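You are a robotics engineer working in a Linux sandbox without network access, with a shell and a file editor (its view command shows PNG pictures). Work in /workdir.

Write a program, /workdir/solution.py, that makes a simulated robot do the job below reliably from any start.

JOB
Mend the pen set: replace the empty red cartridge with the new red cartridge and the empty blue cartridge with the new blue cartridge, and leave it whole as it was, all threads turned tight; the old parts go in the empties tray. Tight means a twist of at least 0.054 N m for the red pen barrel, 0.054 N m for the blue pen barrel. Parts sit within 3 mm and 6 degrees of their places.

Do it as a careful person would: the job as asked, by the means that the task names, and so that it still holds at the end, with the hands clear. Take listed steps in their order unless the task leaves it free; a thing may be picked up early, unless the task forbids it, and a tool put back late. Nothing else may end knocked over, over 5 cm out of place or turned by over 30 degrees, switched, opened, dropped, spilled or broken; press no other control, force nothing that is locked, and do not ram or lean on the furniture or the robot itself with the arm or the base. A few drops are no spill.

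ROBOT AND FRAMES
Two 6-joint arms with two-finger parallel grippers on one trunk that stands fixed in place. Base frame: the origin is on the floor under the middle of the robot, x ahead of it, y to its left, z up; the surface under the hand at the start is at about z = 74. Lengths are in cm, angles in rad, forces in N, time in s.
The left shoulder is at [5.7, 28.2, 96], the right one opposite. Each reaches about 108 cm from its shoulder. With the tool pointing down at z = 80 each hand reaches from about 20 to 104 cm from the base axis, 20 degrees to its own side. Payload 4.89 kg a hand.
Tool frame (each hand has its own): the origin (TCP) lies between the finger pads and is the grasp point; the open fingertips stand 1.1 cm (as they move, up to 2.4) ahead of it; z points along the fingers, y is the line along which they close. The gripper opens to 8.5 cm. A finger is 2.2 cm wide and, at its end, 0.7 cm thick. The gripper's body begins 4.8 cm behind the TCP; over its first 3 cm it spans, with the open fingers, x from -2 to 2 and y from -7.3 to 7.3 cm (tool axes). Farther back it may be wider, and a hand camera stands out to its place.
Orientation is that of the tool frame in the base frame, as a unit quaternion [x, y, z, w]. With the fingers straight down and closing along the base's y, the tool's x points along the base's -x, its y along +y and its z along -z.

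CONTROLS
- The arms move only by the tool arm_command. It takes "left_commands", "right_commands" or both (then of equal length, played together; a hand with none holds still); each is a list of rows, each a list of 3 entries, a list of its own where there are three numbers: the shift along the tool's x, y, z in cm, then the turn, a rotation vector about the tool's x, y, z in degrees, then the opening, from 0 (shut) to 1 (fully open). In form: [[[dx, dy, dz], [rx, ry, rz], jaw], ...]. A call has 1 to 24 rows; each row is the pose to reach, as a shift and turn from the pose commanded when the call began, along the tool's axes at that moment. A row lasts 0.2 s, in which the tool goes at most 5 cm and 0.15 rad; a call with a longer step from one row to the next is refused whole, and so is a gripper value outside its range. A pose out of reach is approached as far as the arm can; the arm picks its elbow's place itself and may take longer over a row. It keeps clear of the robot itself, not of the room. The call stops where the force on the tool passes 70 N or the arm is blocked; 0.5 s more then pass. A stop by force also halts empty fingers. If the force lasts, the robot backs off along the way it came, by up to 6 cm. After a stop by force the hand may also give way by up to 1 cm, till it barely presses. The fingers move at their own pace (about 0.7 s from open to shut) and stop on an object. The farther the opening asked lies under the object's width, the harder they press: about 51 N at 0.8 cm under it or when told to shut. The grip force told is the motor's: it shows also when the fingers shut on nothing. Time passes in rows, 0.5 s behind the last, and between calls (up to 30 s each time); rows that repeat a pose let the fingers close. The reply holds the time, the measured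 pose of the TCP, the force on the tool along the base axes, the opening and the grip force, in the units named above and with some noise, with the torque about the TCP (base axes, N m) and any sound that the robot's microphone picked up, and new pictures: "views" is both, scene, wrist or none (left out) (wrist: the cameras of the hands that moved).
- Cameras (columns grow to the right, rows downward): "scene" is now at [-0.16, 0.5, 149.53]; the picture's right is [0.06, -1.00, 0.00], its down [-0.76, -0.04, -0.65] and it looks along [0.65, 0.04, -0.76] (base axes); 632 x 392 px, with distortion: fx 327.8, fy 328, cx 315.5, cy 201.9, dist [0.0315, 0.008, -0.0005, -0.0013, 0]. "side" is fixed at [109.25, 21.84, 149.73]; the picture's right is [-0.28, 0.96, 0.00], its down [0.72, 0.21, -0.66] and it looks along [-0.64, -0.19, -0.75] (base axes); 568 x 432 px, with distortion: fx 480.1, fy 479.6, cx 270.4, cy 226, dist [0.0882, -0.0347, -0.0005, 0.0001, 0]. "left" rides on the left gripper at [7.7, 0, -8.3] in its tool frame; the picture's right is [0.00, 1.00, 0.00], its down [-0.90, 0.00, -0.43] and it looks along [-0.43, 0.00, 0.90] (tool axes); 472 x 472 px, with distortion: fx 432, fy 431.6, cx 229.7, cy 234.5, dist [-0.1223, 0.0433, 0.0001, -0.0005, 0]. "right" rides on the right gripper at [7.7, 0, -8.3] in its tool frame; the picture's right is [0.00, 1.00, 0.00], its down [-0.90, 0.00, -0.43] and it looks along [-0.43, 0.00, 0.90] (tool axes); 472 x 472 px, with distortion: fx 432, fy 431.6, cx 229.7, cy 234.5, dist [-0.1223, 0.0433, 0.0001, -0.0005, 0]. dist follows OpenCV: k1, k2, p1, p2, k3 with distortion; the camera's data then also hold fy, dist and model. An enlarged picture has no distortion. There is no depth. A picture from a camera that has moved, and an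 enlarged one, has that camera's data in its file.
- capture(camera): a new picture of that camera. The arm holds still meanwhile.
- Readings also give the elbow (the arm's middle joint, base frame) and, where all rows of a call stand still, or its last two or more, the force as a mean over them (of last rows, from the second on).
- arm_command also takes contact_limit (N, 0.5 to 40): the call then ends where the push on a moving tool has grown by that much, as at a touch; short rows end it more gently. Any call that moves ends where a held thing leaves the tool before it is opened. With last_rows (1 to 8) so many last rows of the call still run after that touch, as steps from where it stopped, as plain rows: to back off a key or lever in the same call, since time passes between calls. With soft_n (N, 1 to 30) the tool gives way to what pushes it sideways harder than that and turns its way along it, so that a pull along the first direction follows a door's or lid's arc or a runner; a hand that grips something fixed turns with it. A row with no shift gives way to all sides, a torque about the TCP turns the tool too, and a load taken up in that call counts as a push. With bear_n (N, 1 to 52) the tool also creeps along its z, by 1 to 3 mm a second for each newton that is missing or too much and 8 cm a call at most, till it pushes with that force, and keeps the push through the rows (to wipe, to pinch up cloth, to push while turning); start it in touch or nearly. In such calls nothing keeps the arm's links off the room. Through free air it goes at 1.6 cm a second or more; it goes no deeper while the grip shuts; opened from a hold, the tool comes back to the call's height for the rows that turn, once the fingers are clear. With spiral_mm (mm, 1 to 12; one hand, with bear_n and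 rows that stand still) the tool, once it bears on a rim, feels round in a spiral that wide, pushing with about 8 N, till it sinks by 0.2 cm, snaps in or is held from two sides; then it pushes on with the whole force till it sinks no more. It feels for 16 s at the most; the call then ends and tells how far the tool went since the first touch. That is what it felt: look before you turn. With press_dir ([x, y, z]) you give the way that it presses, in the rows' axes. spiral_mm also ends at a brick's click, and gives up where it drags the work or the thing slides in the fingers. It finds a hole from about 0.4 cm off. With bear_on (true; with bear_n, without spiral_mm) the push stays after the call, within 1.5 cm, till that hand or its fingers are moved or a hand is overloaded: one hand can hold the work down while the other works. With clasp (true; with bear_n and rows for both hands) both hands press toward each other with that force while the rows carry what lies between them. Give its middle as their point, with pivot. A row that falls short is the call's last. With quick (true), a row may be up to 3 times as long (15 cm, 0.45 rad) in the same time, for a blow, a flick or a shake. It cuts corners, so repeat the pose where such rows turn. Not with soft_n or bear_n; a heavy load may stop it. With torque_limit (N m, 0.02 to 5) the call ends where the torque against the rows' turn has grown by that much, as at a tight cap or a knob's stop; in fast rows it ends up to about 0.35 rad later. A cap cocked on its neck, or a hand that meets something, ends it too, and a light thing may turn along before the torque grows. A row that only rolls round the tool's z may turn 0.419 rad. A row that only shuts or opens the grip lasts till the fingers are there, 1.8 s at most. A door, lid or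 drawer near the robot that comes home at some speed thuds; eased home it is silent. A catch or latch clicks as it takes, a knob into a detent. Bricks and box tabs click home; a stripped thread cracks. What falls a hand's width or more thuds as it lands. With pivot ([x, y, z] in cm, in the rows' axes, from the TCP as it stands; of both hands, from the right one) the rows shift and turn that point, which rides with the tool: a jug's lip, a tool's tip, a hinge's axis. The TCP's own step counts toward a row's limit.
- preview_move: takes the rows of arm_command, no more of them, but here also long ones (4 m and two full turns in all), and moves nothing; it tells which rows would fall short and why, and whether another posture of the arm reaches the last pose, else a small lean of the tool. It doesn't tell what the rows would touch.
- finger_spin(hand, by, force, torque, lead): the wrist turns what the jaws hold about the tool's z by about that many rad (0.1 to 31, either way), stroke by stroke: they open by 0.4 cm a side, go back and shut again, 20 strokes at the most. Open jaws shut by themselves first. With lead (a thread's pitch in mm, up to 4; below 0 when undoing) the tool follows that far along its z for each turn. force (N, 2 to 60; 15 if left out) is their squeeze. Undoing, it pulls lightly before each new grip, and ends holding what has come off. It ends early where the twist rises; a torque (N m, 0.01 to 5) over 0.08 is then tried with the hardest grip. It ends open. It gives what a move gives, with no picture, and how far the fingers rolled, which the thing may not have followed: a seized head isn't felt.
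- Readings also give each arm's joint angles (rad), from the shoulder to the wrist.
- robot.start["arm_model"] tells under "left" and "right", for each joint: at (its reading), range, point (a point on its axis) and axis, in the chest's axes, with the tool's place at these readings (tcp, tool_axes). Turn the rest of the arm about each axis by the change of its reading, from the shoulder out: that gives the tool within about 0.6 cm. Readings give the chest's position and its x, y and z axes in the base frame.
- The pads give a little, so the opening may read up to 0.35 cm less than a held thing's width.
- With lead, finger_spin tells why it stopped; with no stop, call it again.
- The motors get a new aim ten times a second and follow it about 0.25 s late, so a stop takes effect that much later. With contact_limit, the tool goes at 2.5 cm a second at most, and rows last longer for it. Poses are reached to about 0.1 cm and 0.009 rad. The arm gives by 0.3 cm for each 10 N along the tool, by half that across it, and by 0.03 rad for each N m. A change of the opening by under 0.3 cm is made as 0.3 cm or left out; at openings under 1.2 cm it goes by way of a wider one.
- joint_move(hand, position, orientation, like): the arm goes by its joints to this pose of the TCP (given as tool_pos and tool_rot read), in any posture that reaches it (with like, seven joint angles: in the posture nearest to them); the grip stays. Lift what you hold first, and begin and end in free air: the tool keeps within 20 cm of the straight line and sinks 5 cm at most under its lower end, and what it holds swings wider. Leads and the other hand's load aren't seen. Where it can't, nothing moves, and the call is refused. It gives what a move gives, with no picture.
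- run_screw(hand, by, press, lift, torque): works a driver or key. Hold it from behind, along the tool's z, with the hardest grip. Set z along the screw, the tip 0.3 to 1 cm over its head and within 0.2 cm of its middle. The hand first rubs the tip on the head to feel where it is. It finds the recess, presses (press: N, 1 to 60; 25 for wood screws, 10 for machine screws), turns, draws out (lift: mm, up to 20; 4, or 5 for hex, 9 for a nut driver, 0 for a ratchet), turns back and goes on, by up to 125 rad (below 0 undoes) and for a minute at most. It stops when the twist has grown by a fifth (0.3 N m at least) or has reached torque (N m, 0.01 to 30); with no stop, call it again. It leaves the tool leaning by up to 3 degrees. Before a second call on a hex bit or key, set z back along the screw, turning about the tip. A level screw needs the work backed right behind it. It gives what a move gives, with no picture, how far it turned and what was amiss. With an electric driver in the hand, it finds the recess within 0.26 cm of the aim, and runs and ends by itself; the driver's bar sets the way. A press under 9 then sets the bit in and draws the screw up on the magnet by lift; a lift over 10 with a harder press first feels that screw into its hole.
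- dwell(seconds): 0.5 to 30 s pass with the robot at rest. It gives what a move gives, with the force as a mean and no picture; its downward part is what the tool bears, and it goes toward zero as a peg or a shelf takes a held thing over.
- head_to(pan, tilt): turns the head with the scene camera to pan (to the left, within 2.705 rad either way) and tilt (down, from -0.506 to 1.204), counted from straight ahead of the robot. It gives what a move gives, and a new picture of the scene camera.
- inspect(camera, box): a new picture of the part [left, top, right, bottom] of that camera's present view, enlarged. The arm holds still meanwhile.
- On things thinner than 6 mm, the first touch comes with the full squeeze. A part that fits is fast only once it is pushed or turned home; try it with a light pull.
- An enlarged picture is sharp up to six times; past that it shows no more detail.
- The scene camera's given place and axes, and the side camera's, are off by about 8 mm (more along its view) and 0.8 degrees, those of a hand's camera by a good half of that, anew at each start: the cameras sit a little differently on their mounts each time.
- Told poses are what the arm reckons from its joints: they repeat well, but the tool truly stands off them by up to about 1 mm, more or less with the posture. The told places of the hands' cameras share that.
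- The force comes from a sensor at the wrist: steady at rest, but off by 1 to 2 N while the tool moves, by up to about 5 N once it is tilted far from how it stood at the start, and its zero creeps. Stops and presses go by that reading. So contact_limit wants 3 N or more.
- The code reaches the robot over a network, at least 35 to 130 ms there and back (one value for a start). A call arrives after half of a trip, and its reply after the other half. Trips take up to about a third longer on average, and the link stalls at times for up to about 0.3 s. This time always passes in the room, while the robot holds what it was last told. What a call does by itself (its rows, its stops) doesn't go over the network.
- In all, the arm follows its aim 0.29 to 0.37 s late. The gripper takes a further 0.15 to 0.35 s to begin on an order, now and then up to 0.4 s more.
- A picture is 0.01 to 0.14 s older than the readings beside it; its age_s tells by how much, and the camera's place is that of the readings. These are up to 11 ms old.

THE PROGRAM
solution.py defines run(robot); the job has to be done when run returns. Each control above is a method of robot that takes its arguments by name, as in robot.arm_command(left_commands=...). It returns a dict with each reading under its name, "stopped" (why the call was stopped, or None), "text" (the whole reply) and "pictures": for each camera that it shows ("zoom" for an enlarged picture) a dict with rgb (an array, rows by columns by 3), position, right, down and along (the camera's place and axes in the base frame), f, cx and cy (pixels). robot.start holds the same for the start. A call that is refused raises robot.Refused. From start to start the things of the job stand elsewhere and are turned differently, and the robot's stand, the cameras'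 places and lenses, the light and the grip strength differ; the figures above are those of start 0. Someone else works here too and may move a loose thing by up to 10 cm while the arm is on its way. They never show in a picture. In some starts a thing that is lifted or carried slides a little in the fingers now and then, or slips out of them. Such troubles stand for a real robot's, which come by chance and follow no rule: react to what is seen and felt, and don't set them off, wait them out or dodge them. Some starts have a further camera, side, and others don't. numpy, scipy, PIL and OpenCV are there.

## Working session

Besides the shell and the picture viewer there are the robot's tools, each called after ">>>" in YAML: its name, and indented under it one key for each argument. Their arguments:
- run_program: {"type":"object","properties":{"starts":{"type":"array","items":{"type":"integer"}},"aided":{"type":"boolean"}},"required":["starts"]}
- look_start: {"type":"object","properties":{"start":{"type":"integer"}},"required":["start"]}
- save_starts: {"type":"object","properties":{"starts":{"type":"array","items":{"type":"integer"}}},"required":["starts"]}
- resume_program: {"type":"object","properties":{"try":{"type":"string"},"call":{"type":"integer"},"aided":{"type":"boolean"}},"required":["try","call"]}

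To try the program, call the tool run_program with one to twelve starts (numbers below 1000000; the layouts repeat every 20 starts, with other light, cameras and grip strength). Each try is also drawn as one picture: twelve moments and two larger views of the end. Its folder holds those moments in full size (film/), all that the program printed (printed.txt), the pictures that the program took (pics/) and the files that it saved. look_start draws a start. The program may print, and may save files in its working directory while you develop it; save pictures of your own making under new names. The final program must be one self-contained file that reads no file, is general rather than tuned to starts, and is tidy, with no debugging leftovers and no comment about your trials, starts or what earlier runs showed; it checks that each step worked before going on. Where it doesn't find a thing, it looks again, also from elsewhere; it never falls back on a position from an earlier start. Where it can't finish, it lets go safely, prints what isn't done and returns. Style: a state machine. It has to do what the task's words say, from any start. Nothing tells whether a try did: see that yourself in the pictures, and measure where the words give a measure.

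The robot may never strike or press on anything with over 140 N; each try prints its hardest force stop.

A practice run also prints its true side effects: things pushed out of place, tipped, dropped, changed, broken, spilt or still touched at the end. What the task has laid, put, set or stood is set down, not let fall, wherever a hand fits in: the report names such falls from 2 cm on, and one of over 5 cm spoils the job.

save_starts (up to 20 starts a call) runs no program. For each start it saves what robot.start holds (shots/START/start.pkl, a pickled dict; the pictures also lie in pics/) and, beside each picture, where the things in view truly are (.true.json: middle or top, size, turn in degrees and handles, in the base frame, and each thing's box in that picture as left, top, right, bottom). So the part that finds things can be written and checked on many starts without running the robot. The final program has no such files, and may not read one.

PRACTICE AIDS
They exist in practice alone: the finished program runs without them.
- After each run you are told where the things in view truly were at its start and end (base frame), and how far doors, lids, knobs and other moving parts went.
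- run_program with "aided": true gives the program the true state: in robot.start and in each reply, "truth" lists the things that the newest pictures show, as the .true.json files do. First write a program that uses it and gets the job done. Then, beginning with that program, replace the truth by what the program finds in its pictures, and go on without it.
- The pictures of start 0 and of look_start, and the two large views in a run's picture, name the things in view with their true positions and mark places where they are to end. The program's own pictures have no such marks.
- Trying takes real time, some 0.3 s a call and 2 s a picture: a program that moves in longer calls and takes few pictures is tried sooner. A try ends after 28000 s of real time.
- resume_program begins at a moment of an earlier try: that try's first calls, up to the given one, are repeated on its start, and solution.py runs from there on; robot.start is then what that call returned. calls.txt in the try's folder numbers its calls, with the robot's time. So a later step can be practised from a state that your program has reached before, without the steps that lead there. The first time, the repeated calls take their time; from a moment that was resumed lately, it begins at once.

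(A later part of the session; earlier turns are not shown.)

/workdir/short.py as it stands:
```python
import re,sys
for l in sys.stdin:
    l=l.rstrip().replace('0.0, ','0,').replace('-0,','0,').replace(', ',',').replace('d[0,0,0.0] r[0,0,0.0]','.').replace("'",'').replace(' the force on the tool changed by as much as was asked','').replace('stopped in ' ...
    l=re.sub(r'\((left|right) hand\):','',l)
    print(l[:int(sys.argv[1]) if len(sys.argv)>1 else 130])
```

>>> run_program:
  starts: [0,1,3,6,7,12,16,19]
  aided: true

```text
start 0: the program ran to its end; ended at 493 s after 271 calls; force stops 0; side effects: tp barrel blue is still touched; picture: runs/022_start0/film.png
truly, at the start (base frame, cm): pen stand middle [60.7, 5.0, 77.3], turned -93.0 degrees; red nib section middle [60.9, 9.2, 79.3], turned -93.0 degrees; red cartridge middle [61.3, -17.0, 77.1], turned -91.0 degrees; red pen barrel middle [60.9, 9.2, 84.2], turned -93.0 degrees; blue nib section middle [60.5, 0.8, 79.3], turned -93.0 degrees; blue cartridge middle [65.8, -9.1, 77.1], turned -91.0 degrees; blue pen barrel middle [60.5, 0.8, 84.2], turned -93.0 degrees; empties tray top [59.6, 27.5, 75.2], turned -91.0 degrees; black cartridge middle [61.4, -13.0, 77.1], turned -91.0 degrees; green cartridge middle [61.4, -9.0, 77.1], turned -91.0 degrees; cartridge holder middle [63.6, -13.0, 75.6], turned -91.0 degrees; empties tray middle [59.6, 27.5, 76.0], turned -91.0 degrees; teal work mat middle [62.8, 7.5, 74.4], turned -91.0 degrees; barrel rest middle [69.6, 27.4, 76.2], turned -91.0 degrees; tester pen leaflet middle [89.7, 8.3, 87.3], turned -89.0 degrees
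truly, at the end (base frame, cm): pen stand middle [60.4, 3.6, 77.3], turned -94.0 degrees; red nib section middle [60.7, 7.7, 79.3], turned -94.0 degrees; red cartridge middle [60.7, 7.7, 82.0], turned -92.0 degrees; red pen barrel middle [60.7, 7.7, 84.2], turned 136.0 degrees; blue nib section middle [60.0, -0.6, 79.3], turned -94.0 degrees; blue cartridge middle [65.9, -9.1, 77.1], turned -90.0 degrees; blue pen barrel middle [50.7, 49.5, 101.9], turned 163.0 degrees; empty red cartridge middle [55.2, 28.1, 75.6], turned -113.0 degrees; empty blue cartridge middle [60.0, -0.6, 82.0], turned -95.0 degrees; empties tray top [55.3, 29.0, 75.2], turned -119.0 degrees; black cartridge middle [61.5, -13.1, 77.1], turned -90.0 degrees; green cartridge middle [61.5, -9.1, 77.1], turned -90.0 degrees; cartridge holder middle [63.7, -13.1, 75.6], turned -90.0 degrees; empties tray middle [55.3, 29.0, 76.0], turned -119.0 degrees; mounting board middle [65.0, -63.0, 90.1], turned -90.0 degrees; barrel rest middle [61.6, 21.4, 76.2], turned -79.0 degrees
MOUNT (red barrel): the red barrel slipped from the fingers
UNSCREW (blue barrel): the left hand did not get where it should
PARK (blue barrel): the left hand did not get where it should
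PARK (blue barrel): the left hand did not get where it should
PARK (blue barrel): the left hand did not get where it should
PARK (blue barrel): the left hand did not get where it should
PARK (blue barrel): the left hand did not get where it should
PARK (blue barrel): the left hand did not get where it should
PARK (blue barrel): the left hand did not get where it should
PARK (blue barrel): the left hand did not get where it should
PARK (blue barrel): the left hand did not get where it should
PARK (blue barrel): the left hand did not get where it should
Not done: the empty blue cartridge is not in the tray; the new blue cartridge is not fitted; the blue barrel is not screwed on

start 1: the program ran to its end; ended at 923 s after 475 calls; force stops 0; side effects: none; picture: runs/022_start1/film.png
truly, at the start (base frame, cm): pen stand middle [61.3, -2.6, 77.3], turned -99.0 degrees; red nib section middle [61.9, 1.6, 79.3], turned -99.0 degrees; red cartridge middle [62.4, -26.3, 77.1], turned -90.0 degrees; red pen barrel middle [61.9, 1.6, 84.2], turned -99.0 degrees; blue nib section middle [60.6, -6.7, 79.3], turned -99.0 degrees; blue cartridge middle [66.8, -18.2, 77.1], turned -90.0 degrees; blue pen barrel middle [60.6, -6.7, 84.2], turned -99.0 degrees; empties tray top [60.1, 18.2, 75.2], turned -90.0 degrees; black cartridge middle [62.4, -22.3, 77.1], turned -90.0 degrees; green cartridge middle [62.4, -18.3, 77.1], turned -90.0 degrees; cartridge holder middle [64.6, -22.2, 75.6], turned -90.0 degrees; empties tray middle [60.1, 18.2, 76.0], turned -90.0 degrees; barrel rest middle [70.1, 18.3, 76.2], turned -90.0 degrees; tester pen leaflet middle [89.2, 0.3, 87.3], turned -91.0 degrees; teal work mat middle [63.6, -1.7, 74.4], turned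 -90.0 degrees
truly, at the end (base frame, cm): pen stand middle [61.1, -2.5, 77.3], turned -98.0 degrees; red nib section middle [61.7, 1.7, 79.3], turned -98.0 degrees; red cartridge middle [61.7, 1.7, 81.9], turned -73.0 degrees; red pen barrel middle [61.7, 1.7, 84.2], turned 150.0 degrees; blue nib section middle [60.5, -6.6, 79.3], turned -98.0 degrees; blue cartridge middle [60.5, -6.6, 82.0], turned -89.0 degrees; blue pen barrel middle [60.5, -6.6, 84.2], turned 149.0 degrees; empty red cartridge middle [60.2, 22.6, 75.6], turned -89.0 degrees; empty blue cartridge middle [61.8, 15.3, 75.6], turned -58.0 degrees; empties tray top [60.1, 18.3, 75.2], turned -90.0 degrees; black cartridge middle [62.5, -21.8, 77.1], turned -90.0 degrees; green cartridge middle [62.6, -17.9, 77.1], turned -90.0 degrees; cartridge holder middle [64.8, -21.9, 75.6], turned -91.0 degrees; empties tray middle [60.1, 18.3, 76.0], turned -90.0 degrees; mounting board middle [65.0, -73.0, 90.1], turned -90.0 degrees; barrel rest middle [70.1, 18.4, 76.2], turned -89.0 degrees
DISCARD (empty red cartridge): the empty red cartridge slipped from the fingers
INSERT (new red cartridge): the new red cartridge slipped from the fingers
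INSERT (new red cartridge): the new red cartridge did not go into its place
INSERT (new red cartridge): the new red cartridge did not go into its place
Both pens are mended.

start 3: the program ran to its end; ended at 918 s after 574 calls; force stops 0; side effects: tp barrel blue is still touched; picture: runs/022_start3/film.png
truly, at the start (base frame, cm): pen stand middle [78.1, 5.3, 77.3], turned -101.0 degrees; red nib section middle [78.9, 9.4, 79.3], turned -101.0 degrees; red cartridge middle [71.9, -16.5, 77.1], turned -90.0 degrees; red pen barrel middle [78.9, 9.4, 84.2], turned -101.0 degrees; blue nib section middle [77.3, 1.2, 79.3], turned -101.0 degrees; blue cartridge middle [76.3, -8.5, 77.1], turned -90.0 degrees; blue pen barrel middle [77.3, 1.2, 84.2], turned -101.0 degrees; empties tray top [65.9, 6.4, 75.2], turned -95.0 degrees; black cartridge middle [71.9, -12.5, 77.1], turned -90.0 degrees; green cartridge middle [71.9, -8.5, 77.1], turned -90.0 degrees; cartridge holder middle [74.1, -12.5, 75.6], turned -90.0 degrees; barrel rest middle [79.4, 28.0, 76.2], turned -90.0 degrees; empties tray middle [65.9, 6.4, 76.0], turned -95.0 degrees; teal work mat middle [73.0, 8.0, 74.4], turned -90.0 degrees
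truly, at the end (base frame, cm): pen stand middle [78.6, 5.9, 77.3], turned -98.0 degrees; red nib section middle [79.1, 10.1, 79.3], turned -98.0 degrees; red cartridge middle [79.1, 10.1, 81.9], turned -84.0 degrees; red pen barrel middle [79.1, 10.1, 84.2], turned 156.0 degrees; blue nib section middle [78.0, 1.8, 79.3], turned -98.0 degrees; blue cartridge middle [76.3, -8.4, 77.1], turned -91.0 degrees; blue pen barrel middle [61.2, 49.3, 101.4], turned 153.0 degrees; empties tray top [66.0, 6.5, 75.2], turned -95.0 degrees; black cartridge middle [71.9, -12.4, 77.1], turned -91.0 degrees; cartridge holder middle [74.1, -12.4, 75.6], turned -91.0 degrees; green cartridge middle [71.9, -8.4, 77.1], turned -91.0 degrees; mounting board middle [75.0, -63.0, 90.1], turned -90.0 degrees; barrel rest middle [79.7, 28.6, 76.2], turned -92.0 degrees
DISCARD (empty red cartridge): the empty red cartridge slipped from the fingers
RECOVER (empty red cartridge): there is no room for the hand
RECOVER (empty red cartridge): there is no room for the hand
RECOVER (empty red cartridge): there is no room for the hand
RECOVER (empty red cartridge): there is no room for the hand
RECOVER (empty red cartridge): there is no room for the hand
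RECOVER (empty red cartridge): there is no room for the hand
RECOVER (empty red cartridge): there is no room for the hand
RECOVER (empty red cartridge): there is no room for the hand
RECOVER (empty red cartridge): there is no room for the hand
RECOVER (empty red cartridge): there is no room for the hand
MOUNT (red barrel): the left hand did not get where it should
MOUNT (red barrel): the left hand did not get where it should
MOUNT (red barrel): the left hand did not get where it should
MOUNT (red barrel): the left hand did not get where it should
MOUNT (red barrel): the red barrel did not go into its place
UNSCREW (blue barrel): the left hand did not get where it should
PARK (blue barrel): the left hand did not get where it should
PARK (blue barrel): the left hand did not get where it should
PARK (blue barrel): the left hand did not get where it should
PARK (blue barrel): the left hand did not get where it should
PARK (blue barrel): the left hand did not get where it should
PARK (blue barrel): the left hand did not get where it should
PARK (blue barrel): the left hand did not get where it should
PARK (blue barrel): the left hand did not get where it should
PARK (blue barrel): the left hand did not get where it should
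PARK (blue barrel): the left hand did not get where it should
Not done: the empty red cartridge is not in the tray; the empty blue cartridge is not in the tray; the new blue cartridge is not fitted; the blue barrel is not screwed on

start 6: the program ran to its end; ended at 320 s after 164 calls; force stops 11, the hardest at 117 N; side effects: tp barrel red is still touched; picture: runs/022_start6/film.png
truly, at the start (base frame, cm): pen stand middle [65.8, 4.5, 77.3], turned -110.0 degrees; red nib section middle [67.3, 8.5, 79.3], turned -110.0 degrees; red cartridge middle [66.0, -22.0, 77.1], turned -92.0 degrees; red pen barrel middle [67.3, 8.5, 84.2], turned -110.0 degrees; blue nib section middle [64.4, 0.6, 79.3], turned -110.0 degrees; blue cartridge middle [70.6, -14.2, 77.1], turned -92.0 degrees; blue pen barrel middle [64.4, 0.6, 84.2], turned -110.0 degrees; empties tray top [65.2, 22.5, 75.2], turned -92.0 degrees; green cartridge middle [66.2, -14.0, 77.1], turned -92.0 degrees; black cartridge middle [66.1, -18.0, 77.1], turned -92.0 degrees; empties tray middle [65.2, 22.5, 76.0], turned -92.0 degrees; cartridge holder middle [68.3, -18.1, 75.6], turned -92.0 degrees; barrel rest middle [75.2, 22.2, 76.2], turned -92.0 degrees; teal work mat middle [68.0, 2.4, 74.4], turned -92.0 degrees
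truly, at the end (base frame, cm): pen stand middle [71.4, -7.2, 77.3], turned -157.0 degrees; red nib section middle [75.3, -5.5, 79.2], turned -157.0 degrees; red cartridge middle [75.3, -5.5, 81.9], turned -135.0 degrees; red pen barrel middle [56.2, 44.1, 107.1], turned 144.0 degrees; blue nib section middle [67.6, -8.9, 79.2], turned -157.0 degrees; blue cartridge middle [69.5, -16.7, 77.1], turned -79.0 degrees; blue pen barrel middle [67.6, -8.9, 84.2], turned -157.0 degrees; empty red cartridge middle [64.0, 22.5, 75.6], turned -91.0 degrees; empties tray top [65.2, 22.5, 75.2], turned -92.0 degrees; black cartridge middle [65.7, -21.4, 77.1], turned -81.0 degrees; green cartridge middle [65.2, -17.2, 77.1], turned -66.0 degrees; cartridge holder middle [67.9, -21.0, 75.6], turned -81.0 degrees; empties tray middle [65.2, 22.5, 76.0], turned -92.0 degrees; mounting board middle [70.0, -68.0, 90.1], turned -90.0 degrees; barrel rest middle [75.2, 22.2, 76.2], turned -92.0 degrees
MOUNT (red barrel): the left hand did not get where it should
MOUNT (red barrel): the left hand did not get where it should
MOUNT (red barrel): the red barrel did not go into its place
SET_DOWN (red barrel): the left hand did not get where it should
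SET_DOWN (red barrel): the left hand did not get where it should
SET_DOWN (red barrel): the left hand did not get where it should
SET_DOWN (red barrel): the left hand did not get where it should
SET_DOWN (red barrel): the left hand did not get where it should
SET_DOWN (red barrel): the left hand did not get where it should
SET_DOWN (red barrel): the left hand did not get where it should
SET_DOWN (red barrel): the left hand did not get where it should
SET_DOWN (red barrel): the left hand did not get where it should
SET_DOWN (red barrel): the left hand did not get where it should
Not done: the red barrel is not screwed on; the empty blue cartridge is not in the tray; the new blue cartridge is not fitted

start 7: the program ran to its end; ended at 795 s after 433 calls; force stops 0; side effects: none; picture: runs/022_start7/film.png
truly, at the start (base frame, cm): pen stand middle [71.9, 0.6, 77.3], turned -92.0 degrees; red nib section middle [72.0, 4.8, 79.3], turned -92.0 degrees; red cartridge middle [66.9, -21.1, 77.1], turned -89.0 degrees; red pen barrel middle [72.0, 4.8, 84.2], turned -92.0 degrees; blue nib section middle [71.7, -3.6, 79.3], turned -92.0 degrees; blue cartridge middle [71.2, -13.0, 77.1], turned -89.0 degrees; blue pen barrel middle [71.7, -3.6, 84.2], turned -92.0 degrees; empties tray top [63.9, 23.4, 75.2], turned -89.0 degrees; empties tray middle [63.9, 23.4, 76.0], turned -89.0 degrees; barrel rest middle [73.9, 23.5, 76.2], turned -89.0 degrees; mounting board middle [70.0, -63.0, 90.1], turned -90.0 degrees; black cartridge middle [66.8, -17.1, 77.1], turned -89.0 degrees; cartridge holder middle [69.0, -17.0, 75.6], turned -89.0 degrees; teal work mat middle [67.7, 3.4, 74.4], turned -89.0 degrees; green cartridge middle [66.8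, -13.1, 77.1], turned -89.0 degrees; glue tin middle [90.0, -63.0, 90.9], turned 180.0 degrees
truly, at the end (base frame, cm): pen stand middle [72.1, 0.6, 77.3], turned -92.0 degrees; red nib section middle [72.2, 4.8, 79.3], turned -92.0 degrees; red cartridge middle [72.2, 4.8, 82.0], turned -81.0 degrees; red pen barrel middle [72.2, 4.8, 84.2], turned 150.0 degrees; blue nib section middle [71.9, -3.6, 79.3], turned -92.0 degrees; blue cartridge middle [71.9, -3.6, 81.9], turned -80.0 degrees; blue pen barrel middle [71.9, -3.6, 84.2], turned 62.0 degrees; empty blue cartridge middle [64.5, 22.3, 75.6], turned -97.0 degrees; empties tray top [64.0, 23.4, 75.2], turned -89.0 degrees; black cartridge middle [67.0, -16.9, 77.1], turned -89.0 degrees; green cartridge middle [66.9, -12.9, 77.1], turned -89.0 degrees; cartridge holder middle [69.2, -16.9, 75.6], turned -89.0 degrees; mounting board middle [70.0, -63.0, 90.1], turned -90.0 degrees; empties tray middle [64.0, 23.4, 76.0], turned -89.0 degrees; barrel rest middle [73.9, 23.6, 76.2], turned -89.0 degrees
INSERT (new red cartridge): the new red cartridge slipped from the fingers
INSERT (new blue cartridge): the new blue cartridge slipped from the fingers
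MOUNT (blue barrel): the blue barrel slipped from the fingers
Both pens are mended.

start 12: the program ran to its end; ended at 988 s after 493 calls; force stops 0; side effects: none; picture: runs/022_start12/film.png
truly, at the start (base frame, cm): pen stand middle [77.6, -8.2, 77.3], turned -93.0 degrees; red nib section middle [77.8, -4.0, 79.3], turned -93.0 degrees; red cartridge middle [71.8, -30.7, 77.1], turned -89.0 degrees; red pen barrel middle [77.8, -4.0, 84.2], turned -93.0 degrees; blue nib section middle [77.4, -12.4, 79.3], turned -93.0 degrees; blue cartridge middle [76.0, -22.6, 77.1], turned -89.0 degrees; blue pen barrel middle [77.4, -12.4, 84.2], turned -93.0 degrees; empties tray top [68.4, 13.7, 75.2], turned -89.0 degrees; empties tray middle [68.4, 13.7, 76.0], turned -89.0 degrees; barrel rest middle [78.4, 13.9, 76.2], turned -89.0 degrees; black cartridge middle [71.7, -26.7, 77.1], turned -89.0 degrees; green cartridge middle [71.6, -22.7, 77.1], turned -89.0 degrees; cartridge holder middle [73.9, -26.7, 75.6], turned -89.0 degrees; teal work mat middle [72.4, -6.2, 74.4], turned -89.0 degrees
truly, at the end (base frame, cm): pen stand middle [77.6, -8.2, 77.3], turned -92.0 degrees; red nib section middle [77.8, -4.0, 79.3], turned -92.0 degrees; red cartridge middle [77.8, -4.0, 81.9], turned -78.0 degrees; red pen barrel middle [77.8, -4.0, 84.2], turned 154.0 degrees; blue nib section middle [77.5, -12.4, 79.3], turned -92.0 degrees; blue cartridge middle [77.5, -12.4, 82.0], turned -89.0 degrees; blue pen barrel middle [77.5, -12.4, 84.2], turned 152.0 degrees; empty blue cartridge middle [68.9, 14.8, 75.6], turned -89.0 degrees; empties tray top [68.5, 13.7, 75.2], turned -89.0 degrees; black cartridge middle [71.5, -27.0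, 77.1], turned -89.0 degrees; green cartridge middle [71.5, -23.0, 77.1], turned -88.0 degrees; cartridge holder middle [73.7, -26.9, 75.6], turned -89.0 degrees; empties tray middle [68.5, 13.7, 76.0], turned -89.0 degrees; barrel rest middle [78.5, 13.9, 76.2], turned -89.0 degrees; mounting board middle [75.0, -78.0, 90.1], turned -90.0 degrees
INSERT (new red cartridge): the new red cartridge slipped from the fingers
INSERT (new red cartridge): the new red cartridge did not go into its place
INSERT (new red cartridge): the new red cartridge did not go into its place
MOUNT (red barrel): the red barrel slipped from the fingers
Both pens are mended.

start 16: the program ran to its end; ended at 311 s after 181 calls; force stops 0; side effects: none; picture: runs/022_start16/film.png
truly, at the start (base frame, cm): pen stand middle [66.9, -11.5, 77.3], turned -97.0 degrees; red nib section middle [67.4, -7.3, 79.3], turned -97.0 degrees; red cartridge middle [62.4, -33.0, 77.1], turned -90.0 degrees; red pen barrel middle [67.4, -7.3, 84.2], turned -97.0 degrees; blue nib section middle [66.3, -15.6, 79.3], turned -97.0 degrees; blue cartridge middle [66.8, -25.0, 77.1], turned -90.0 degrees; blue pen barrel middle [66.3, -15.6, 84.2], turned -97.0 degrees; empties tray top [60.1, 11.5, 75.2], turned -90.0 degrees; black cartridge middle [62.4, -29.0, 77.1], turned -90.0 degrees; empties tray middle [60.1, 11.5, 76.0], turned -90.0 degrees; green cartridge middle [62.4, -25.0, 77.1], turned -90.0 degrees; cartridge holder middle [64.6, -29.0, 75.6], turned -90.0 degrees; barrel rest middle [70.1, 11.5, 76.2], turned -90.0 degrees; teal work mat middle [63.6, -8.5, 74.4], turned -90.0 degrees; mounting board middle [65.0, -78.0, 90.1], turned -90.0 degrees
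truly, at the end (base frame, cm): pen stand middle [66.9, -11.5, 77.3], turned -97.0 degrees; red nib section middle [67.5, -7.3, 79.3], turned -97.0 degrees; red cartridge middle [62.5, -33.0, 77.1], turned -90.0 degrees; red pen barrel middle [70.2, 14.5, 79.2], turned 147.0 degrees; blue nib section middle [66.4, -15.6, 79.3], turned -97.0 degrees; blue cartridge middle [66.9, -25.0, 77.1], turned -90.0 degrees; blue pen barrel middle [66.4, -15.6, 84.2], turned -97.0 degrees; empty red cartridge middle [65.9, -3.2, 78.9], turned -115.0 degrees; empties tray top [60.2, 11.5, 75.2], turned -90.0 degrees; black cartridge middle [62.5, -29.0, 77.1], turned -90.0 degrees; green cartridge middle [62.5, -25.0, 77.1], turned -90.0 degrees; cartridge holder middle [64.7, -29.0, 75.6], turned -90.0 degrees; tester pen leaflet middle [90.2, -6.6, 87.3], turned -94.0 degrees; teal work mat middle [63.7, -8.5, 74.4], turned -90.0 degrees; mounting board middle [65.0, -78.0, 90.1], turned -90.0 degrees; barrel rest middle [70.2, 11.5, 76.2], turned -90.0 degrees
PARK (red barrel): the red barrel slipped from the fingers
DISCARD (empty red cartridge): the empty red cartridge slipped from the fingers
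view.sample(outer)
                      ~~~~~~~~~~~^^^^^^^
  File "solution.py", line 148, in sample
    return cv2.remap(self.image if image is None else image, pixels, None,
           ~~~~~~~~~^^^^^^^^^^^^^^^^^^^^^^^^^^^^^^^^^^^^^^^^^^^^^^^^^^^^^^
                     cv2.INTER_LINEAR, borderValue=(np.nan,) * 4)
                     ^^^^^^^^^^^^^^^^^^^^^^^^^^^^^^^^^^^^^^^^^^^^
cv2.error: OpenCV(4.12.0) /io/opencv/modules/imgproc/src/imgwarp.cpp:1713: error: (-215:Assertion failed) dst.cols < SHRT_MAX && dst.rows < SHRT_MAX && src.cols < SHRT_MAX && src.rows < SHRT_MAX in function 'remap'

start 19: the program ran to its end; ended at 769 s after 410 calls; force stops 0; side effects: none; picture: runs/022_start19/film.png
truly, at the start (base frame, cm): pen stand middle [75.1, -8.2, 77.3], turned -86.0 degrees; red nib section middle [74.9, -4.1, 79.3], turned -86.0 degrees; red cartridge middle [71.9, -35.4, 77.1], turned -91.0 degrees; red pen barrel middle [74.9, -4.1, 84.2], turned -86.0 degrees; blue nib section middle [75.4, -12.4, 79.3], turned -86.0 degrees; blue cartridge middle [76.4, -27.4, 77.1], turned -91.0 degrees; blue pen barrel middle [75.4, -12.4, 84.2], turned -86.0 degrees; empties tray top [70.1, 9.1, 75.2], turned -91.0 degrees; empties tray middle [70.1, 9.1, 76.0], turned -91.0 degrees; black cartridge middle [71.9, -31.4, 77.1], turned -91.0 degrees; green cartridge middle [72.0, -27.4, 77.1], turned -91.0 degrees; cartridge holder middle [74.1, -31.4, 75.6], turned -91.0 degrees; barrel rest middle [80.1, 9.0, 76.2], turned -91.0 degrees; teal work mat middle [73.4, -10.9, 74.4], turned -91.0 degrees
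truly, at the end (base frame, cm): pen stand middle [75.3, -8.3, 77.3], turned -86.0 degrees; red nib section middle [75.1, -4.1, 79.3], turned -86.0 degrees; red cartridge middle [75.1, -4.1, 82.1], turned -67.0 degrees; red pen barrel middle [75.1, -4.1, 84.2], turned 153.0 degrees; blue nib section middle [75.6, -12.5, 79.3], turned -86.0 degrees; blue cartridge middle [70.9, 9.1, 77.1], turned -10.0 degrees; blue pen barrel middle [80.3, 12.0, 79.2], turned 160.0 degrees; empty blue cartridge middle [75.5, -12.6, 82.9], turned -93.0 degrees; empties tray top [70.2, 9.1, 75.2], turned -91.0 degrees; black cartridge middle [71.9, -31.5, 77.1], turned -90.0 degrees; green cartridge middle [72.0, -27.4, 77.1], turned -91.0 degrees; cartridge holder middle [74.2, -31.5, 75.6], turned -91.0 degrees; teal work mat middle [73.4, -10.9, 74.4], turned -91.0 degrees; tester pen leaflet middle [100.6, -8.1, 87.3], turned -93.0 degrees; empties tray middle [70.2, 9.1, 76.0], turned -91.0 degrees; barrel rest middle [80.2, 9.0, 76.2], turned -91.0 degrees
INSERT (new red cartridge): the new red cartridge slipped from the fingers
DISCARD (empty blue cartridge): the empty blue cartridge slipped from the fingers
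DISCARD (empty blue cartridge): the empty blue cartridge met something on its way down
Traceback (most recent call last):
  File "solution.py", line 1622, in run
    try: job.run()
         ~~~~~~~^^
  File "solution.py", line 1034, in run
    self.handlers[step](subject)
    ~~~~~~~~~~~~~~~~~~~^^^^^^^^^
  File "solution.py", line 1617, in h
    try: f(subject)
         ~^^^^^^^^^
  File "solution.py", line 1352, in take
    raise Setback(f"the {part.name} does not show on the {part.base.name}")
                                                          ^^^^^^^^^^^^^^
AttributeError: 'NoneType' object has no attribute 'name'
```

```bash
cd /workdir; grep -n -E "^==|^!!|PLAN|DROP|FIND|CHOICE|STOP" runs/022_start0/log.txt | python3 short.py 170 | head -70
```

```text
1:PLAN {(blue barrel,1): 3.357942575643148,(red barrel,2): 14.774912194367394,(empty blue cartridge,1): 3.22221128995382}
2:== SURVEY mat (call 0,t 0,real 0)
4:== CALIBRATE left (call 1,t 0,real 4)
15:== CALIBRATE right (call 10,t 18,real 17)
26:== UNSCREW red barrel (call 19,t 38,real 33)
57:== PARK red barrel (call 48,t 105,real 126)
65:  #55 t115 L n18 d[0,0,3.5] r[0,0,-0.0] {contact_limit: 4.0} -> [69.66,30.45,80.0] F[-0.3,-0.3,1.7] Tz0.02 w1.57/51  STOP row 17 ; the commanded pose now l
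67:== PULL empty red cartridge (call 56,t 116,real 142)
72:   CHOICE 0/20 open 0.0 at [61.2 13.5 79.7] yaw -0.05 lean [0.04 0.7 ]
76:  #63 t127 L n10 d[0,1.22,1.45] r[0,0,0.0] {contact_limit: 4.0} -> [61.21,13.57,79.11] F[0.6,-0.9,0.6] Tz-0.02 w0.0/38  STOP row 10 ; the commanded pose now l
92:== DISCARD empty red cartridge (call 77,t 154,real 204)
99:   CHOICE 2/20 open 1.7 at [57.6 27.5 79. ] yaw 3.14 lean [-0.55  0.  ]
102:  #85 t173 R n23 d[-2.35,0,3.84] r[0,0,0.0] {contact_limit: 4.0} -> [57.56,27.56,78.83] F[0.7,-0.5,0.9] Tz0.11 w0.73/51  STOP row 15 ; the commanded pose now
105:== TAKE new red cartridge (call 87,t 178,real 233)
125:== INSERT new red cartridge (call 99,t 202,real 259)
132:  #105 t210 R n14 d[0,0,2.7] r[0,0,-0.0] {contact_limit: 4.0} -> [60.99,9.14,85.13] F[-0.1,-0.3,-0.7] Tz0.0 w0.73/51  STOP row 9 ; the commanded pose now l
133:  #106 t218 R n4 . {bear_n: 8.0,spiral_mm: 3.5} -> [60.94,9.04,84.72] F[0.66,-0.3,7.46] Tz-0.01 w0.73/51  STOP row 4  it sank and bears again,or is held from two side
135:== PRESS new red cartridge (call 107,t 220,real 295)
143:  #114 t232 L n12 d[0,0,2.2] r[0,0,-0.0] {contact_limit: 4.0} -> [61.08,9.06,86.8] F[0.6,-0.3,1.3] Tz0.02 w0.0/38  STOP row 8 ; the commanded pose now li
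150:== TAKE red barrel (call 120,t 241,real 329)
164:== MOUNT red barrel (call 131,t 261,real 349)
166:   DROP red barrel at row 3
169:!! Slipped the red barrel slipped from the fingers
170:== RECOVER red barrel (call 134,t 266,real 354)
184:   FIND red barrel reach 15.0 fit 1.69 mid [65.45 20.09 78.59] slope 0 way -147 (1s) TRUE ([65.4,20.1,78.4],0,146)
203:   FIND red barrel reach 5.0 fit 1.76 mid [65.43 20.13 78.57] slope 1 way 138 (1s) TRUE ([65.4,20.1,78.4],0,162)
214:== MOUNT red barrel (call 172,t 328,real 410)
219:  #176 t336 L n23 d[0,0,4.5] r[0,0,0.0] {contact_limit: 4.0} -> [61.05,9.19,85.4] F[0.4,0.2,1.0] Tz0.03 w1.51/51  STOP row 22 ; the commanded pose now l
221:== TIGHTEN red barrel (call 177,t 338,real 424)
241:  #196 t384 L n13 d[0,0,0.08] r[0,0,292.0] {torque_limit: 0.06} -> [61.13,9.08,85.06] F[0.8,-1.3,-0.6] Tz0.01 w1.51/18  STOP row 12  the torque grew by the amount ask
252:== UNSCREW blue barrel (call 206,t 395,real 517)
281:   DROP blue barrel at row 3
284:!! Setback the left hand did not get where it should
285:== PARK blue barrel (call 235,t 457,real 606)
293:!! Setback the left hand did not get where it should
294:== PARK blue barrel (call 241,t 464,real 617)
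297:!! Setback the left hand did not get where it should
298:== PARK blue barrel (call 243,t 466,real 621)
304:!! Setback the left hand did not get where it should
305:== PARK blue barrel (call 247,t 469,real 626)
308:!! Setback the left hand did not get where it should
309:== PARK blue barrel (call 249,t 471,real 630)
315:!! Setback the left hand did not get where it should
316:== PARK blue barrel (call 253,t 474,real 635)
319:!! Setback the left hand did not get where it should
320:== PARK blue barrel (call 255,t 476,real 639)
326:!! Setback the left hand did not get where it should
327:== PARK blue barrel (call 259,t 479,real 645)
330:!! Setback the left hand did not get where it should
331:== PARK blue barrel (call 261,t 481,real 649)
337:!! Setback the left hand did not get where it should
338:== PARK blue barrel (call 265,t 484,real 655)
341:!! Setback the left hand did not get where it should
342:   CHOICE 3/180 open 2.5 at [64.1 19.4 80.1] yaw -1.05 lean [ 0. -0.]
347:== END call 271 t 493 real 672
```

View /workdir/runs/022_start0/film.png

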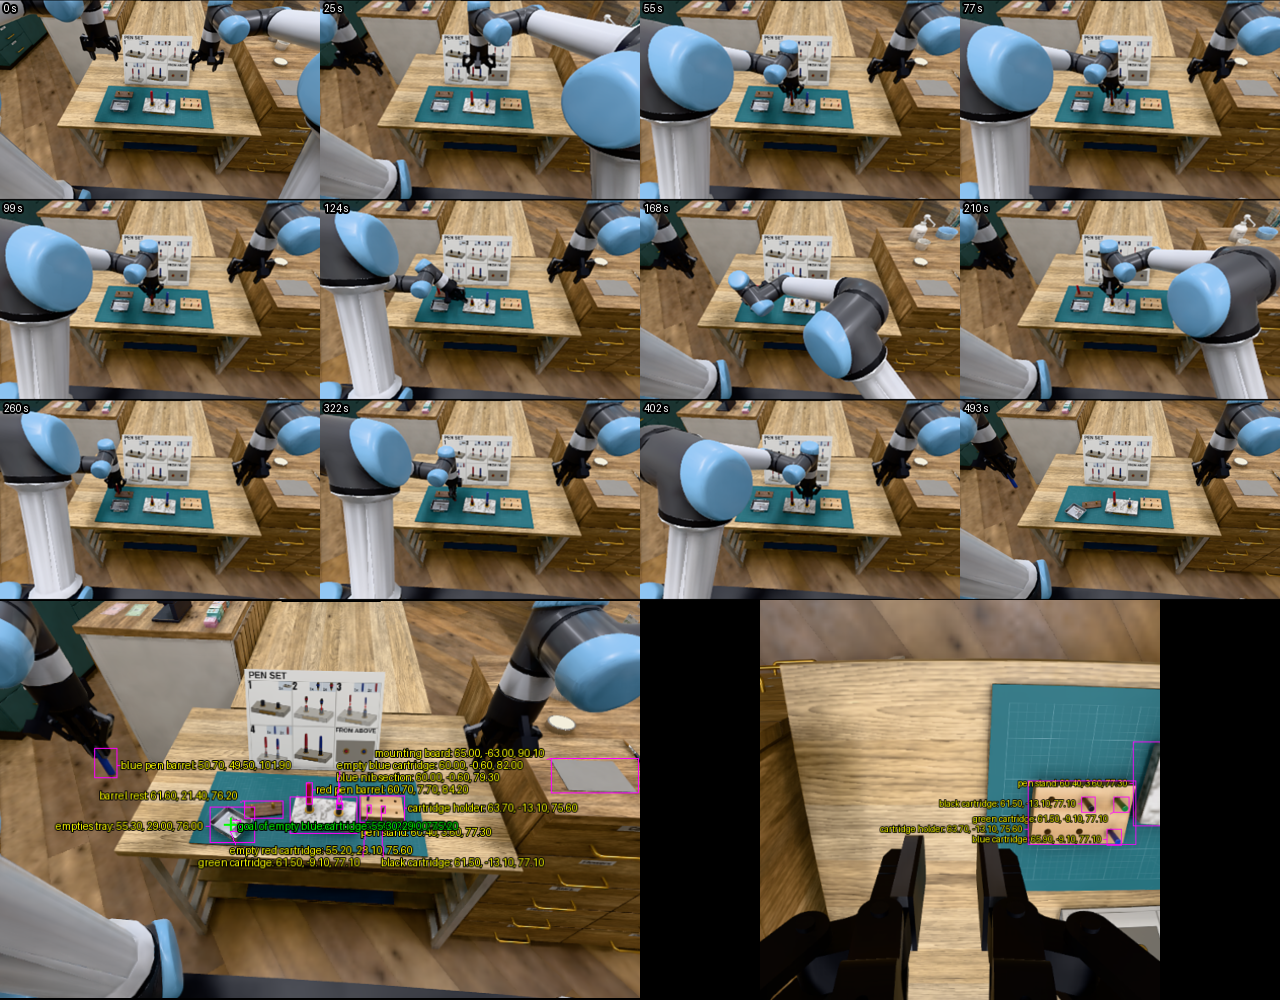

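```bash
cd /workdir && sed -n 274,304p runs/022_start0/log.txt | python3 short.py 200; echo ------6; grep -n -E "^==|^!!|PLAN|DROP|FIND" runs/022_start6/log.txt | python3 short.py 170 | sed -n '1p;11,22p'; n=$(grep -n DROP runs/022_start6/log.txt | head -1 | cut -d: -f1); sed -n "$((n-3)),$((n+22))p" runs/022_start6/log.txt | python3 short.py 200
```

```text
  #227 t444 L n2 .  -> [60.66,0.76,85.37] F[0.17,-0.19,0.25] Tz0.04 w2.83/0
  #228 t446 L n7 d[0,0,0.0] r[0,0,140.0]  -> [60.65,0.75,85.37] F[0.2,-1.0,0.2] Tz0.04 w2.83/0
  #229 t447 L n1 d[0,0,0.07] r[0,0,0.0]  -> [60.65,0.75,85.36] F[0.3,-1.1,0.1] Tz0.04 w2.83/0
  #230 t449 L n2 .  -> [60.65,0.75,85.36] F[0.21,-0.9,0.15] Tz0.04 w1.57/51
  #231 t450 L n3 .  -> [60.64,0.75,85.36] F[0.21,-0.89,0.18] Tz0.04 w1.57/50
  #232 t452 L n3 d[0,0,-0.3] r[0,0,-0.0]  -> [60.63,0.74,85.57] F[0.5,-0.4,-1.2] Tz0.03 w1.57/51
  #233 t453 L n3 .  -> [60.63,0.73,85.57] F[0.32,-0.55,-1.16] Tz0.03 w1.57/51
   DROP blue barrel at row 3
  #234 t456 L n6 d[0,0,-3.5] r[0,0,-0.0]  -> [60.62,0.76,89.1] F[0.18,-0.46,-0.48] Tz0.04 w2.51/0
  #235 t457 L n2 d[0,0,0] r[0,0,0]  -> [60.62,0.77,89.1] F[0.22,-0.16,-0.5] Tz0.02 w1.4/51
!! Setback the left hand did not get where it should
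== PARK blue barrel (call 235,t 457,real 606)
  #236 t459 L n2 d[-0.02,-0.01,-4.2] r[0,0,0.0]  -> [60.62,0.76,93.35] F[0.6,-0.3,0.1] Tz0.03 w1.4/51
  #237 t461 L n8 d[-9.03,29.66,-0.02] r[0,0,0.0]  -> [69.72,30.41,93.35] F[0.4,-0.4,-0.4] Tz0.03 w1.4/51
  #238 t462 L n3 d[0,0,8.5] r[0,0,0.0]  -> [69.69,30.41,84.87] F[0.6,-0.2,0.3] Tz0.05 w1.35/50
  #239 capture {camera: left}
   LOC barrel rest err [0.01 0.11] yaw 0.2
  #240 t463 L n1 d[-0.01,-0.02,1.9] r[0,0,0.0]  -> [69.76,30.37,83.82] F[-1.6,-0.9,18.3] Tz0.04 w1.35/51
  #241 t464 L n1 d[0.11,0.04,0.92] r[0,0,0.0]  -> [69.83,30.33,83.78] F[-3.1,-1.8,38.4] Tz-0.01 w1.35/51
!! Setback the left hand did not get where it should
== PARK blue barrel (call 241,t 464,real 617)
  #242 t465 L n1 d[0.17,0.08,-1.02] r[0,0,-0.0]  -> [69.6,30.39,83.74] F[2.8,-3.7,14.7] Tz0.05 w1.35/51
  #243 t466 L n1 d[-0.05,0.02,-1.06] r[0,0,-0.0]  -> [69.51,30.56,84.07] F[0.3,-0.2,-0.5] Tz0.03 w1.35/51
!! Setback the left hand did not get where it should
== PARK blue barrel (call 243,t 466,real 621)
  #244 t467 L n1 d[-0.14,-0.15,-0.73] r[0,0,0.0]  -> [69.67,30.39,84.85] F[0.2,-0.7,-0.8] Tz0.02 w1.35/51
  #245 capture {camera: left}
   LOC barrel rest err [0.04 0.03] yaw 0.5
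  #246 t468 L n1 d[-0.02,0.02,1.9] r[0,0,0.0]  -> [69.76,30.37,83.73] F[-1.7,-0.9,16.7] Tz0.03 w1.35/51
  #247 t469 L n1 d[0.09,0.06,0.83] r[0,0,-0.0]  -> [69.76,30.38,83.71] F[-3.1,-1.8,33.7] Tz0.01 w1.35/51
!! Setback the left hand did not get where it should
------6
1:PLAN {(new blue cartridge,1): 26.389713164545032,(red barrel,2): 27.445205694728955}
133:== PRESS new red cartridge (call 105,t 220,real 284)
147:== TAKE red barrel (call 117,t 241,real 317)
161:== MOUNT red barrel (call 128,t 260,real 336)
166:   DROP red barrel at row 0
169:!! Setback the left hand did not get where it should
170:== MOUNT red barrel (call 133,t 266,real 345)
176:!! Setback the left hand did not get where it should
177:== MOUNT red barrel (call 137,t 269,real 351)
187:!! Setback the red barrel did not go into its place
188:== SET_DOWN red barrel (call 145,t 293,real 395)
194:!! Setback the left hand did not get where it should
195:== SET_DOWN red barrel (call 149,t 298,real 404)
  #130 t263 L n6 d[7.87,-16.7,-9.05] r[0,0,-0.0]  -> [67.31,8.55,92.78] F[0.4,0.2,-0.4] Tz-0.02 w1.51/50
  #131 capture {camera: left}
   LOC pen stand err [0.05 0.  ] yaw 0.2
   DROP red barrel at row 0
  #132 t264 L n3 d[0.01,0.03,3.6] r[0,0,-0.0]  -> [67.33,8.56,89.13] F[0.07,-0.18,-0.15] Tz-0.04 w2.59/0
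  #133 t266 L n2 d[0,0,0] r[0,0,0]  -> [67.33,8.54,89.14] F[-0.08,-0.62,0.5] Tz-0.04 w1.4/50
!! Setback the left hand did not get where it should
== MOUNT red barrel (call 133,t 266,real 345)
  #134 t267 L n1 d[-0.02,0.02,-3.66] r[0,0,-0.0]  -> [67.38,8.56,92.84] F[0,-0.2,-0.3] Tz-0.01 w1.37/51
  #135 capture {camera: left}
   LOC pen stand err [-0.06  0.08] yaw 0.8
  #136 t268 L n1 d[-0.92,1.46,2.85] r[0,0,0.0]  -> [68.53,9.98,91.76] F[1.0,-1.3,33.9] Tz-0.02 w1.37/51
  #137 t269 L n1 d[0.27,0.05,1.8] r[0,1.0,-0.0]  -> [68.07,10.15,88.5] F[-0.6,1.9,9.7] Tz-0.04 w1.44/51
!! Setback the left hand did not get where it should
== MOUNT red barrel (call 137,t 269,real 351)
  #138 t270 L n2 d[-0.19,-0.12,-4.3] r[0,0,0.0]  -> [68.29,9.95,92.47] F[0,0.1,-1.1] Tz-0.03 w1.44/51
  #139 t271 L n1 d[0,0.07,-0.33] r[0,-1.0,-0.0]  -> [68.25,9.99,92.89] F[-0.4,-0.4,-0.2] Tz-0.01 w1.44/50
  #140 capture {camera: left}
   LOC pen stand err [-0.04  0.07] yaw 0.8
  #141 t272 L n1 d[-0.02,-0.01,3.6] r[0,0,-0.0]  -> [68.28,9.99,89.24] F[0.1,0.3,0.6] Tz0.01 w1.44/51
  #142 t274 L n23 d[0,0,4.5] r[0,0,-0.0] {contact_limit: 4.0} -> [68.31,9.96,88.52] F[0.4,-1.1,1.2] Tz-0.01 w1.44/51  STOP row 6 ; the commanded pose now li
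  #143 t285 L n4 . {bear_n: 8.0,spiral_mm: 3.5} -> [68.4,10,88.1] F[0.62,-1.34,7.82] Tz-0.01 w1.48/51  STOP row 4  it sank and bears again,or is held from two sides; the commanded pose is now th the l
  #144 t292 L n4 . {bear_n: 8.0,spiral_mm: 3.5} -> [68.25,10.04,88.1] F[-1.71,0.09,7.61] Tz-0.02 w1.48/51  STOP row 4  it sank and bears again,or is held from two sides; the commanded pose is now th t
  #145 t293 L n2 d[-0.01,0.04,-1.4] r[0,0,0.0]  -> [68.27,10,89.51] F[0.3,-0.3,-0.1] Tz-0.01 w1.48/51
!! Setback the red barrel did not go into its place
== SET_DOWN red barrel (call 145,t 293,real 395)
```

```bash
cd /workdir && a=$(grep -n "== INSERT new red" runs/022_start1/log.txt | head -1 | cut -d: -f1); b=$(grep -n "== PRESS new red" runs/022_start1/log.txt | head -1 | cut -d: -f1); sed -n "${a},${b}p" runs/022_start1/log.txt | grep -v -E "capture|inspect| 9[0-9]\.[0-9]+\] F| 10[0-9]\.[0-9]+\] F" | python3 short.py 165
```

```text
== INSERT new red cartridge (call 132,t 248,real 311)
   DROP new red cartridge at row 0
!! Slipped the new red cartridge slipped from the fingers
== RECOVER new red cartridge (call 134,t 252,real 314)
   LOC cartridge holder err [0.08 0.1 ] yaw -0.6
   FIND new red cartridge reach 15.0 fit 1.26 mid [ 62.47 -25.86  77.17] slope 14 way 135 (1s) TRUE ([62.4,-26.0,77.1],13,145)
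   LOC cartridge holder err [0.06 0.12] yaw -0.6
   FIND new red cartridge reach 5.0 fit 1.34 mid [ 62.37 -25.8   77.13] slope 11 way 132 (2s) TRUE ([62.4,-26.0,77.1],13,159)
  #162 t294 R n5 d[-3.11,0.04,10.74] r[0,0,30.0]  -> [62.34,-25.87,82.02] F[0,0,0.8] Tz-0.01 w2.01/0
  #163 t296 R n6 d[0,0,2.8] r[0,0,0.0] {contact_limit: 4.0} -> [62.38,-25.9,79.27] F[0.1,-0.4,0.4] Tz0.0 w2.01/0
  #164 t298 R n2 .  -> [62.4,-25.9,79.29] F[0.24,-0.12,0.63] Tz0.0 w0.71/52
  #165 t300 R n2 .  -> [62.4,-25.91,79.29] F[0.05,-0.13,0.33] Tz0.0 w2.01/0
  #166 t301 R n4 d[0,0,0.0] r[0,0,90.0]  -> [62.4,-25.79,79.28] F[-0.2,-0.5,0.1] Tz-0.01 w2.01/0
  #167 t303 R n2 .  -> [62.4,-25.9,79.29] F[-0.05,-0.09,0.26] Tz-0.01 w0.71/52
  #168 t304 R n3 d[0,0,-2.5] r[0,0,-0.0]  -> [62.41,-25.9,81.73] F[-0.1,-0.3,-0.2] Tz-0.02 w0.71/53
== INSERT new red cartridge (call 168,t 304,real 365)
   LOC pen stand err [-0.06  0.14] yaw -0.5
  #173 t311 R n2 d[-0.08,0.05,6.6] r[0,0,-0.0]  -> [62.04,1.66,86.18] F[-0.2,-0.7,0.5] Tz0.0 w0.71/53
  #174 t313 R n14 d[0,0,2.7] r[0,0,-0.0] {contact_limit: 4.0} -> [62.0,1.64,85.23] F[-0.5,-0.4,0.4] Tz0.0 w0.71/53  STOP row 8 ; the commanded pose now l
  #175 t320 R n4 . {bear_n: 8.0,spiral_mm: 3.5} -> [61.96,1.53,85.11] F[-1.12,-0.78,7.92] Tz-0.01 w0.71/53  STOP row 4  it sank and bears again,or is held from two s
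  #176 t327 R n4 . {bear_n: 8.0,spiral_mm: 3.5} -> [61.94,1.48,85.08] F[-0.94,0.1,7.85] Tz-0.02 w0.71/53  STOP row 4  it sank and bears again,or is held from two sid
  #177 t329 R n2 d[-0.04,0.05,-1.42] r[0,0,0.0]  -> [61.92,1.57,86.45] F[0.3,-0.4,0.1] Tz-0.02 w0.71/53
!! Setback the new red cartridge did not go into its place
== SET_DOWN new red cartridge (call 177,t 329,real 405)
   CHOICE 1/180 open 1.7 at [70.9 -5.7 79.3] yaw -0.52 lean [ 0. -0.]
  #178 t330 R n5 d[-8.97,-7.19,0.26] r[2.0,1.0,30.0]  -> [70.96,-5.66,86.2] F[-0.4,0,0.2] Tz-0.01 w0.71/52
  #179 t332 R n2 d[0,0,5.0] r[0,0,-0.0]  -> [70.9,-5.65,81.23] F[-0.3,0.1,0.3] Tz0.0 w0.71/53
  #180 t335 R n23 d[0,0,4.5] r[0,0,-0.0] {contact_limit: 4.0} -> [70.9,-5.62,78.98] F[-0.3,-0.1,1.7] Tz0.01 w0.71/52  STOP row 14 ; the commanded pose now
  #181 t337 R n2 .  -> [70.9,-5.62,78.97] F[-0.13,-0.13,0.73] Tz0.0 w1.67/0
== RECOVER new red cartridge (call 182,t 339,real 416)
   LOC pen stand err [-0.05  0.11] yaw -0.4
   FIND new red cartridge reach 15.0 fit 1.44 mid [70.87 -5.5  76.79] slope 0 way -52 (1s) TRUE ([70.8,-5.6,76.7],0,193)
   LOC pen stand err [-0.04  0.11] yaw -0.4
   FIND new red cartridge reach 5.0 fit 1.53 mid [70.89 -5.5  76.82] slope 2 way 173 (1s) TRUE ([70.8,-5.6,76.7],0,207)
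  #211 t385 R n8 d[-2.98,-0.02,11.08] r[0,0,50.0]  -> [70.94,-5.52,81.71] F[-0.2,0,0.7] Tz0.0 w2.04/0
  #212 t386 R n6 d[0,0,2.8] r[0,0,0.0] {contact_limit: 4.0} -> [70.94,-5.54,78.9] F[-0.2,0.2,0.6] Tz0.01 w2.04/0
  #213 t388 R n2 .  -> [70.93,-5.55,78.88] F[-0.19,-0.2,0.71] Tz0.01 w0.71/53
  #214 t390 R n2 .  -> [70.93,-5.55,78.88] F[-0.15,-0.19,0.58] Tz0.01 w2.01/0
  #215 t391 R n4 d[0,0,0.0] r[0,0,90.0]  -> [70.92,-5.54,78.87] F[0.1,0.1,0.6] Tz-0.01 w2.01/0
  #216 t393 R n2 .  -> [70.92,-5.54,78.87] F[0.09,0.02,0.46] Tz0.0 w0.71/53
  #217 t394 R n3 d[0,0,-2.5] r[0,0,-0.0]  -> [70.9,-5.53,81.41] F[0.3,0,-0.2] Tz-0.02 w0.71/52
== INSERT new red cartridge (call 217,t 394,real 458)
   LOC pen stand err [-0.03  0.1 ] yaw -0.5
  #220 t397 R n2 d[-0.02,-0.02,6.6] r[0,0,0.0]  -> [62.05,1.73,86.21] F[-0.3,-0.1,0.7] Tz-0.01 w0.71/52
  #221 t399 R n14 d[0,0,2.7] r[0,0,0.0] {contact_limit: 4.0} -> [62.0,1.62,85.21] F[-0.6,-0.6,0.3] Tz-0.01 w0.71/53  STOP row 7 ; the commanded pose now l
  #222 t406 R n4 . {bear_n: 8.0,spiral_mm: 3.5} -> [61.97,1.53,84.98] F[-0.83,-1.0,7.79] Tz-0.01 w0.71/52  STOP row 4  it sank and bears again,or is held from two si
  #223 t412 R n4 . {bear_n: 8.0,spiral_mm: 3.5} -> [61.96,1.47,84.95] F[-1.48,0.36,7.75] Tz-0.02 w0.71/53  STOP row 4  it sank and bears again,or is held from two si
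  #224 t414 R n2 d[-0.03,0.05,-1.55] r[0,0,0.0]  -> [61.96,1.44,86.45] F[0.1,0.2,0.0] Tz-0.03 w0.71/52
!! Setback the new red cartridge did not go into its place
== SET_DOWN new red cartridge (call 224,t 414,real 494)
   CHOICE 0/180 open 1.7 at [ 54.6 -16.6  79.3] yaw 0.00 lean [0. 0.]
  #227 t418 R n3 d[0,0,11.5] r[0,0,-0.0]  -> [54.64,-16.64,81.27] F[-0.2,0,0.7] Tz0.0 w0.71/52
  #228 t421 R n23 d[0,0,4.5] r[0,0,-0.0] {contact_limit: 4.0} -> [54.64,-16.64,78.83] F[-0.2,0.3,1.1] Tz0.0 w0.71/52  STOP row 15 ; the commanded pose now
  #229 t423 R n2 .  -> [54.64,-16.64,78.83] F[-0.2,0.21,0.69] Tz0.0 w1.67/0
== RECOVER new red cartridge (call 230,t 426,real 508)
   FIND new red cartridge reach 15.0 fit 1.41 mid [ 54.6  -16.52  76.74] slope 0 way 123 (1s) TRUE ([54.6,-16.7,76.7],0,239)
   FIND new red cartridge reach 5.0 fit 1.53 mid [ 54.64 -16.52  76.79] slope 2 way 175 (1s) TRUE ([54.6,-16.7,76.7],0,252)
  #255 t467 R n5 d[-2.98,-0.03,11.11] r[0,0,30.0]  -> [54.62,-16.59,81.66] F[-0.1,0.2,0.6] Tz0.0 w2.01/0
  #256 t469 R n6 d[0,0,2.8] r[0,0,-0.0] {contact_limit: 4.0} -> [54.63,-16.56,78.89] F[-0.2,0,0.4] Tz0.0 w2.01/0
  #257 t471 R n2 .  -> [54.63,-16.56,78.89] F[-0.28,-0.09,0.66] Tz0.0 w0.71/52
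  #258 t472 R n2 .  -> [54.63,-16.56,78.89] F[-0.26,-0.09,0.65] Tz0.0 w2.01/0
  #259 t474 R n4 d[0,0,0.0] r[0,0,90.0]  -> [54.63,-16.55,78.9] F[0,-0.1,0.7] Tz0.02 w2.01/0
  #260 t476 R n2 .  -> [54.63,-16.55,78.89] F[-0.08,0.03,0.72] Tz0.01 w0.71/53
  #261 t477 R n3 d[0,0,-2.5] r[0,0,-0.0]  -> [54.63,-16.54,81.43] F[0.1,-0.3,-0.3] Tz-0.02 w0.71/53
== INSERT new red cartridge (call 261,t 477,real 550)
   LOC pen stand err [-0.04  0.11] yaw -0.5
  #265 t481 R n2 d[0.01,0.01,6.6] r[0,0,0.0]  -> [61.99,1.78,86.16] F[-0.2,0.2,0.7] Tz0.0 w0.71/53
  #266 t483 R n14 d[0,0,2.7] r[0,0,-0.0] {contact_limit: 4.0} -> [62.0,1.64,85.19] F[0,-1.9,0.3] Tz0.0 w0.71/53  STOP row 7 ; the commanded pose now l
  #267 t500 R n4 . {bear_n: 8.0,spiral_mm: 3.5} -> [61.97,1.49,84.73] F[-0.68,-0.72,7.55] Tz0.0 w0.71/52   the right tool went since the first touch: [-0.03,-0.18,-0
  #268 t502 R n2 .  -> [61.97,1.49,84.72] F[-0.18,-0.01,0.58] Tz-0.01 w2.01/0
== PRESS new red cartridge (call 268,t 502,real 594)
```

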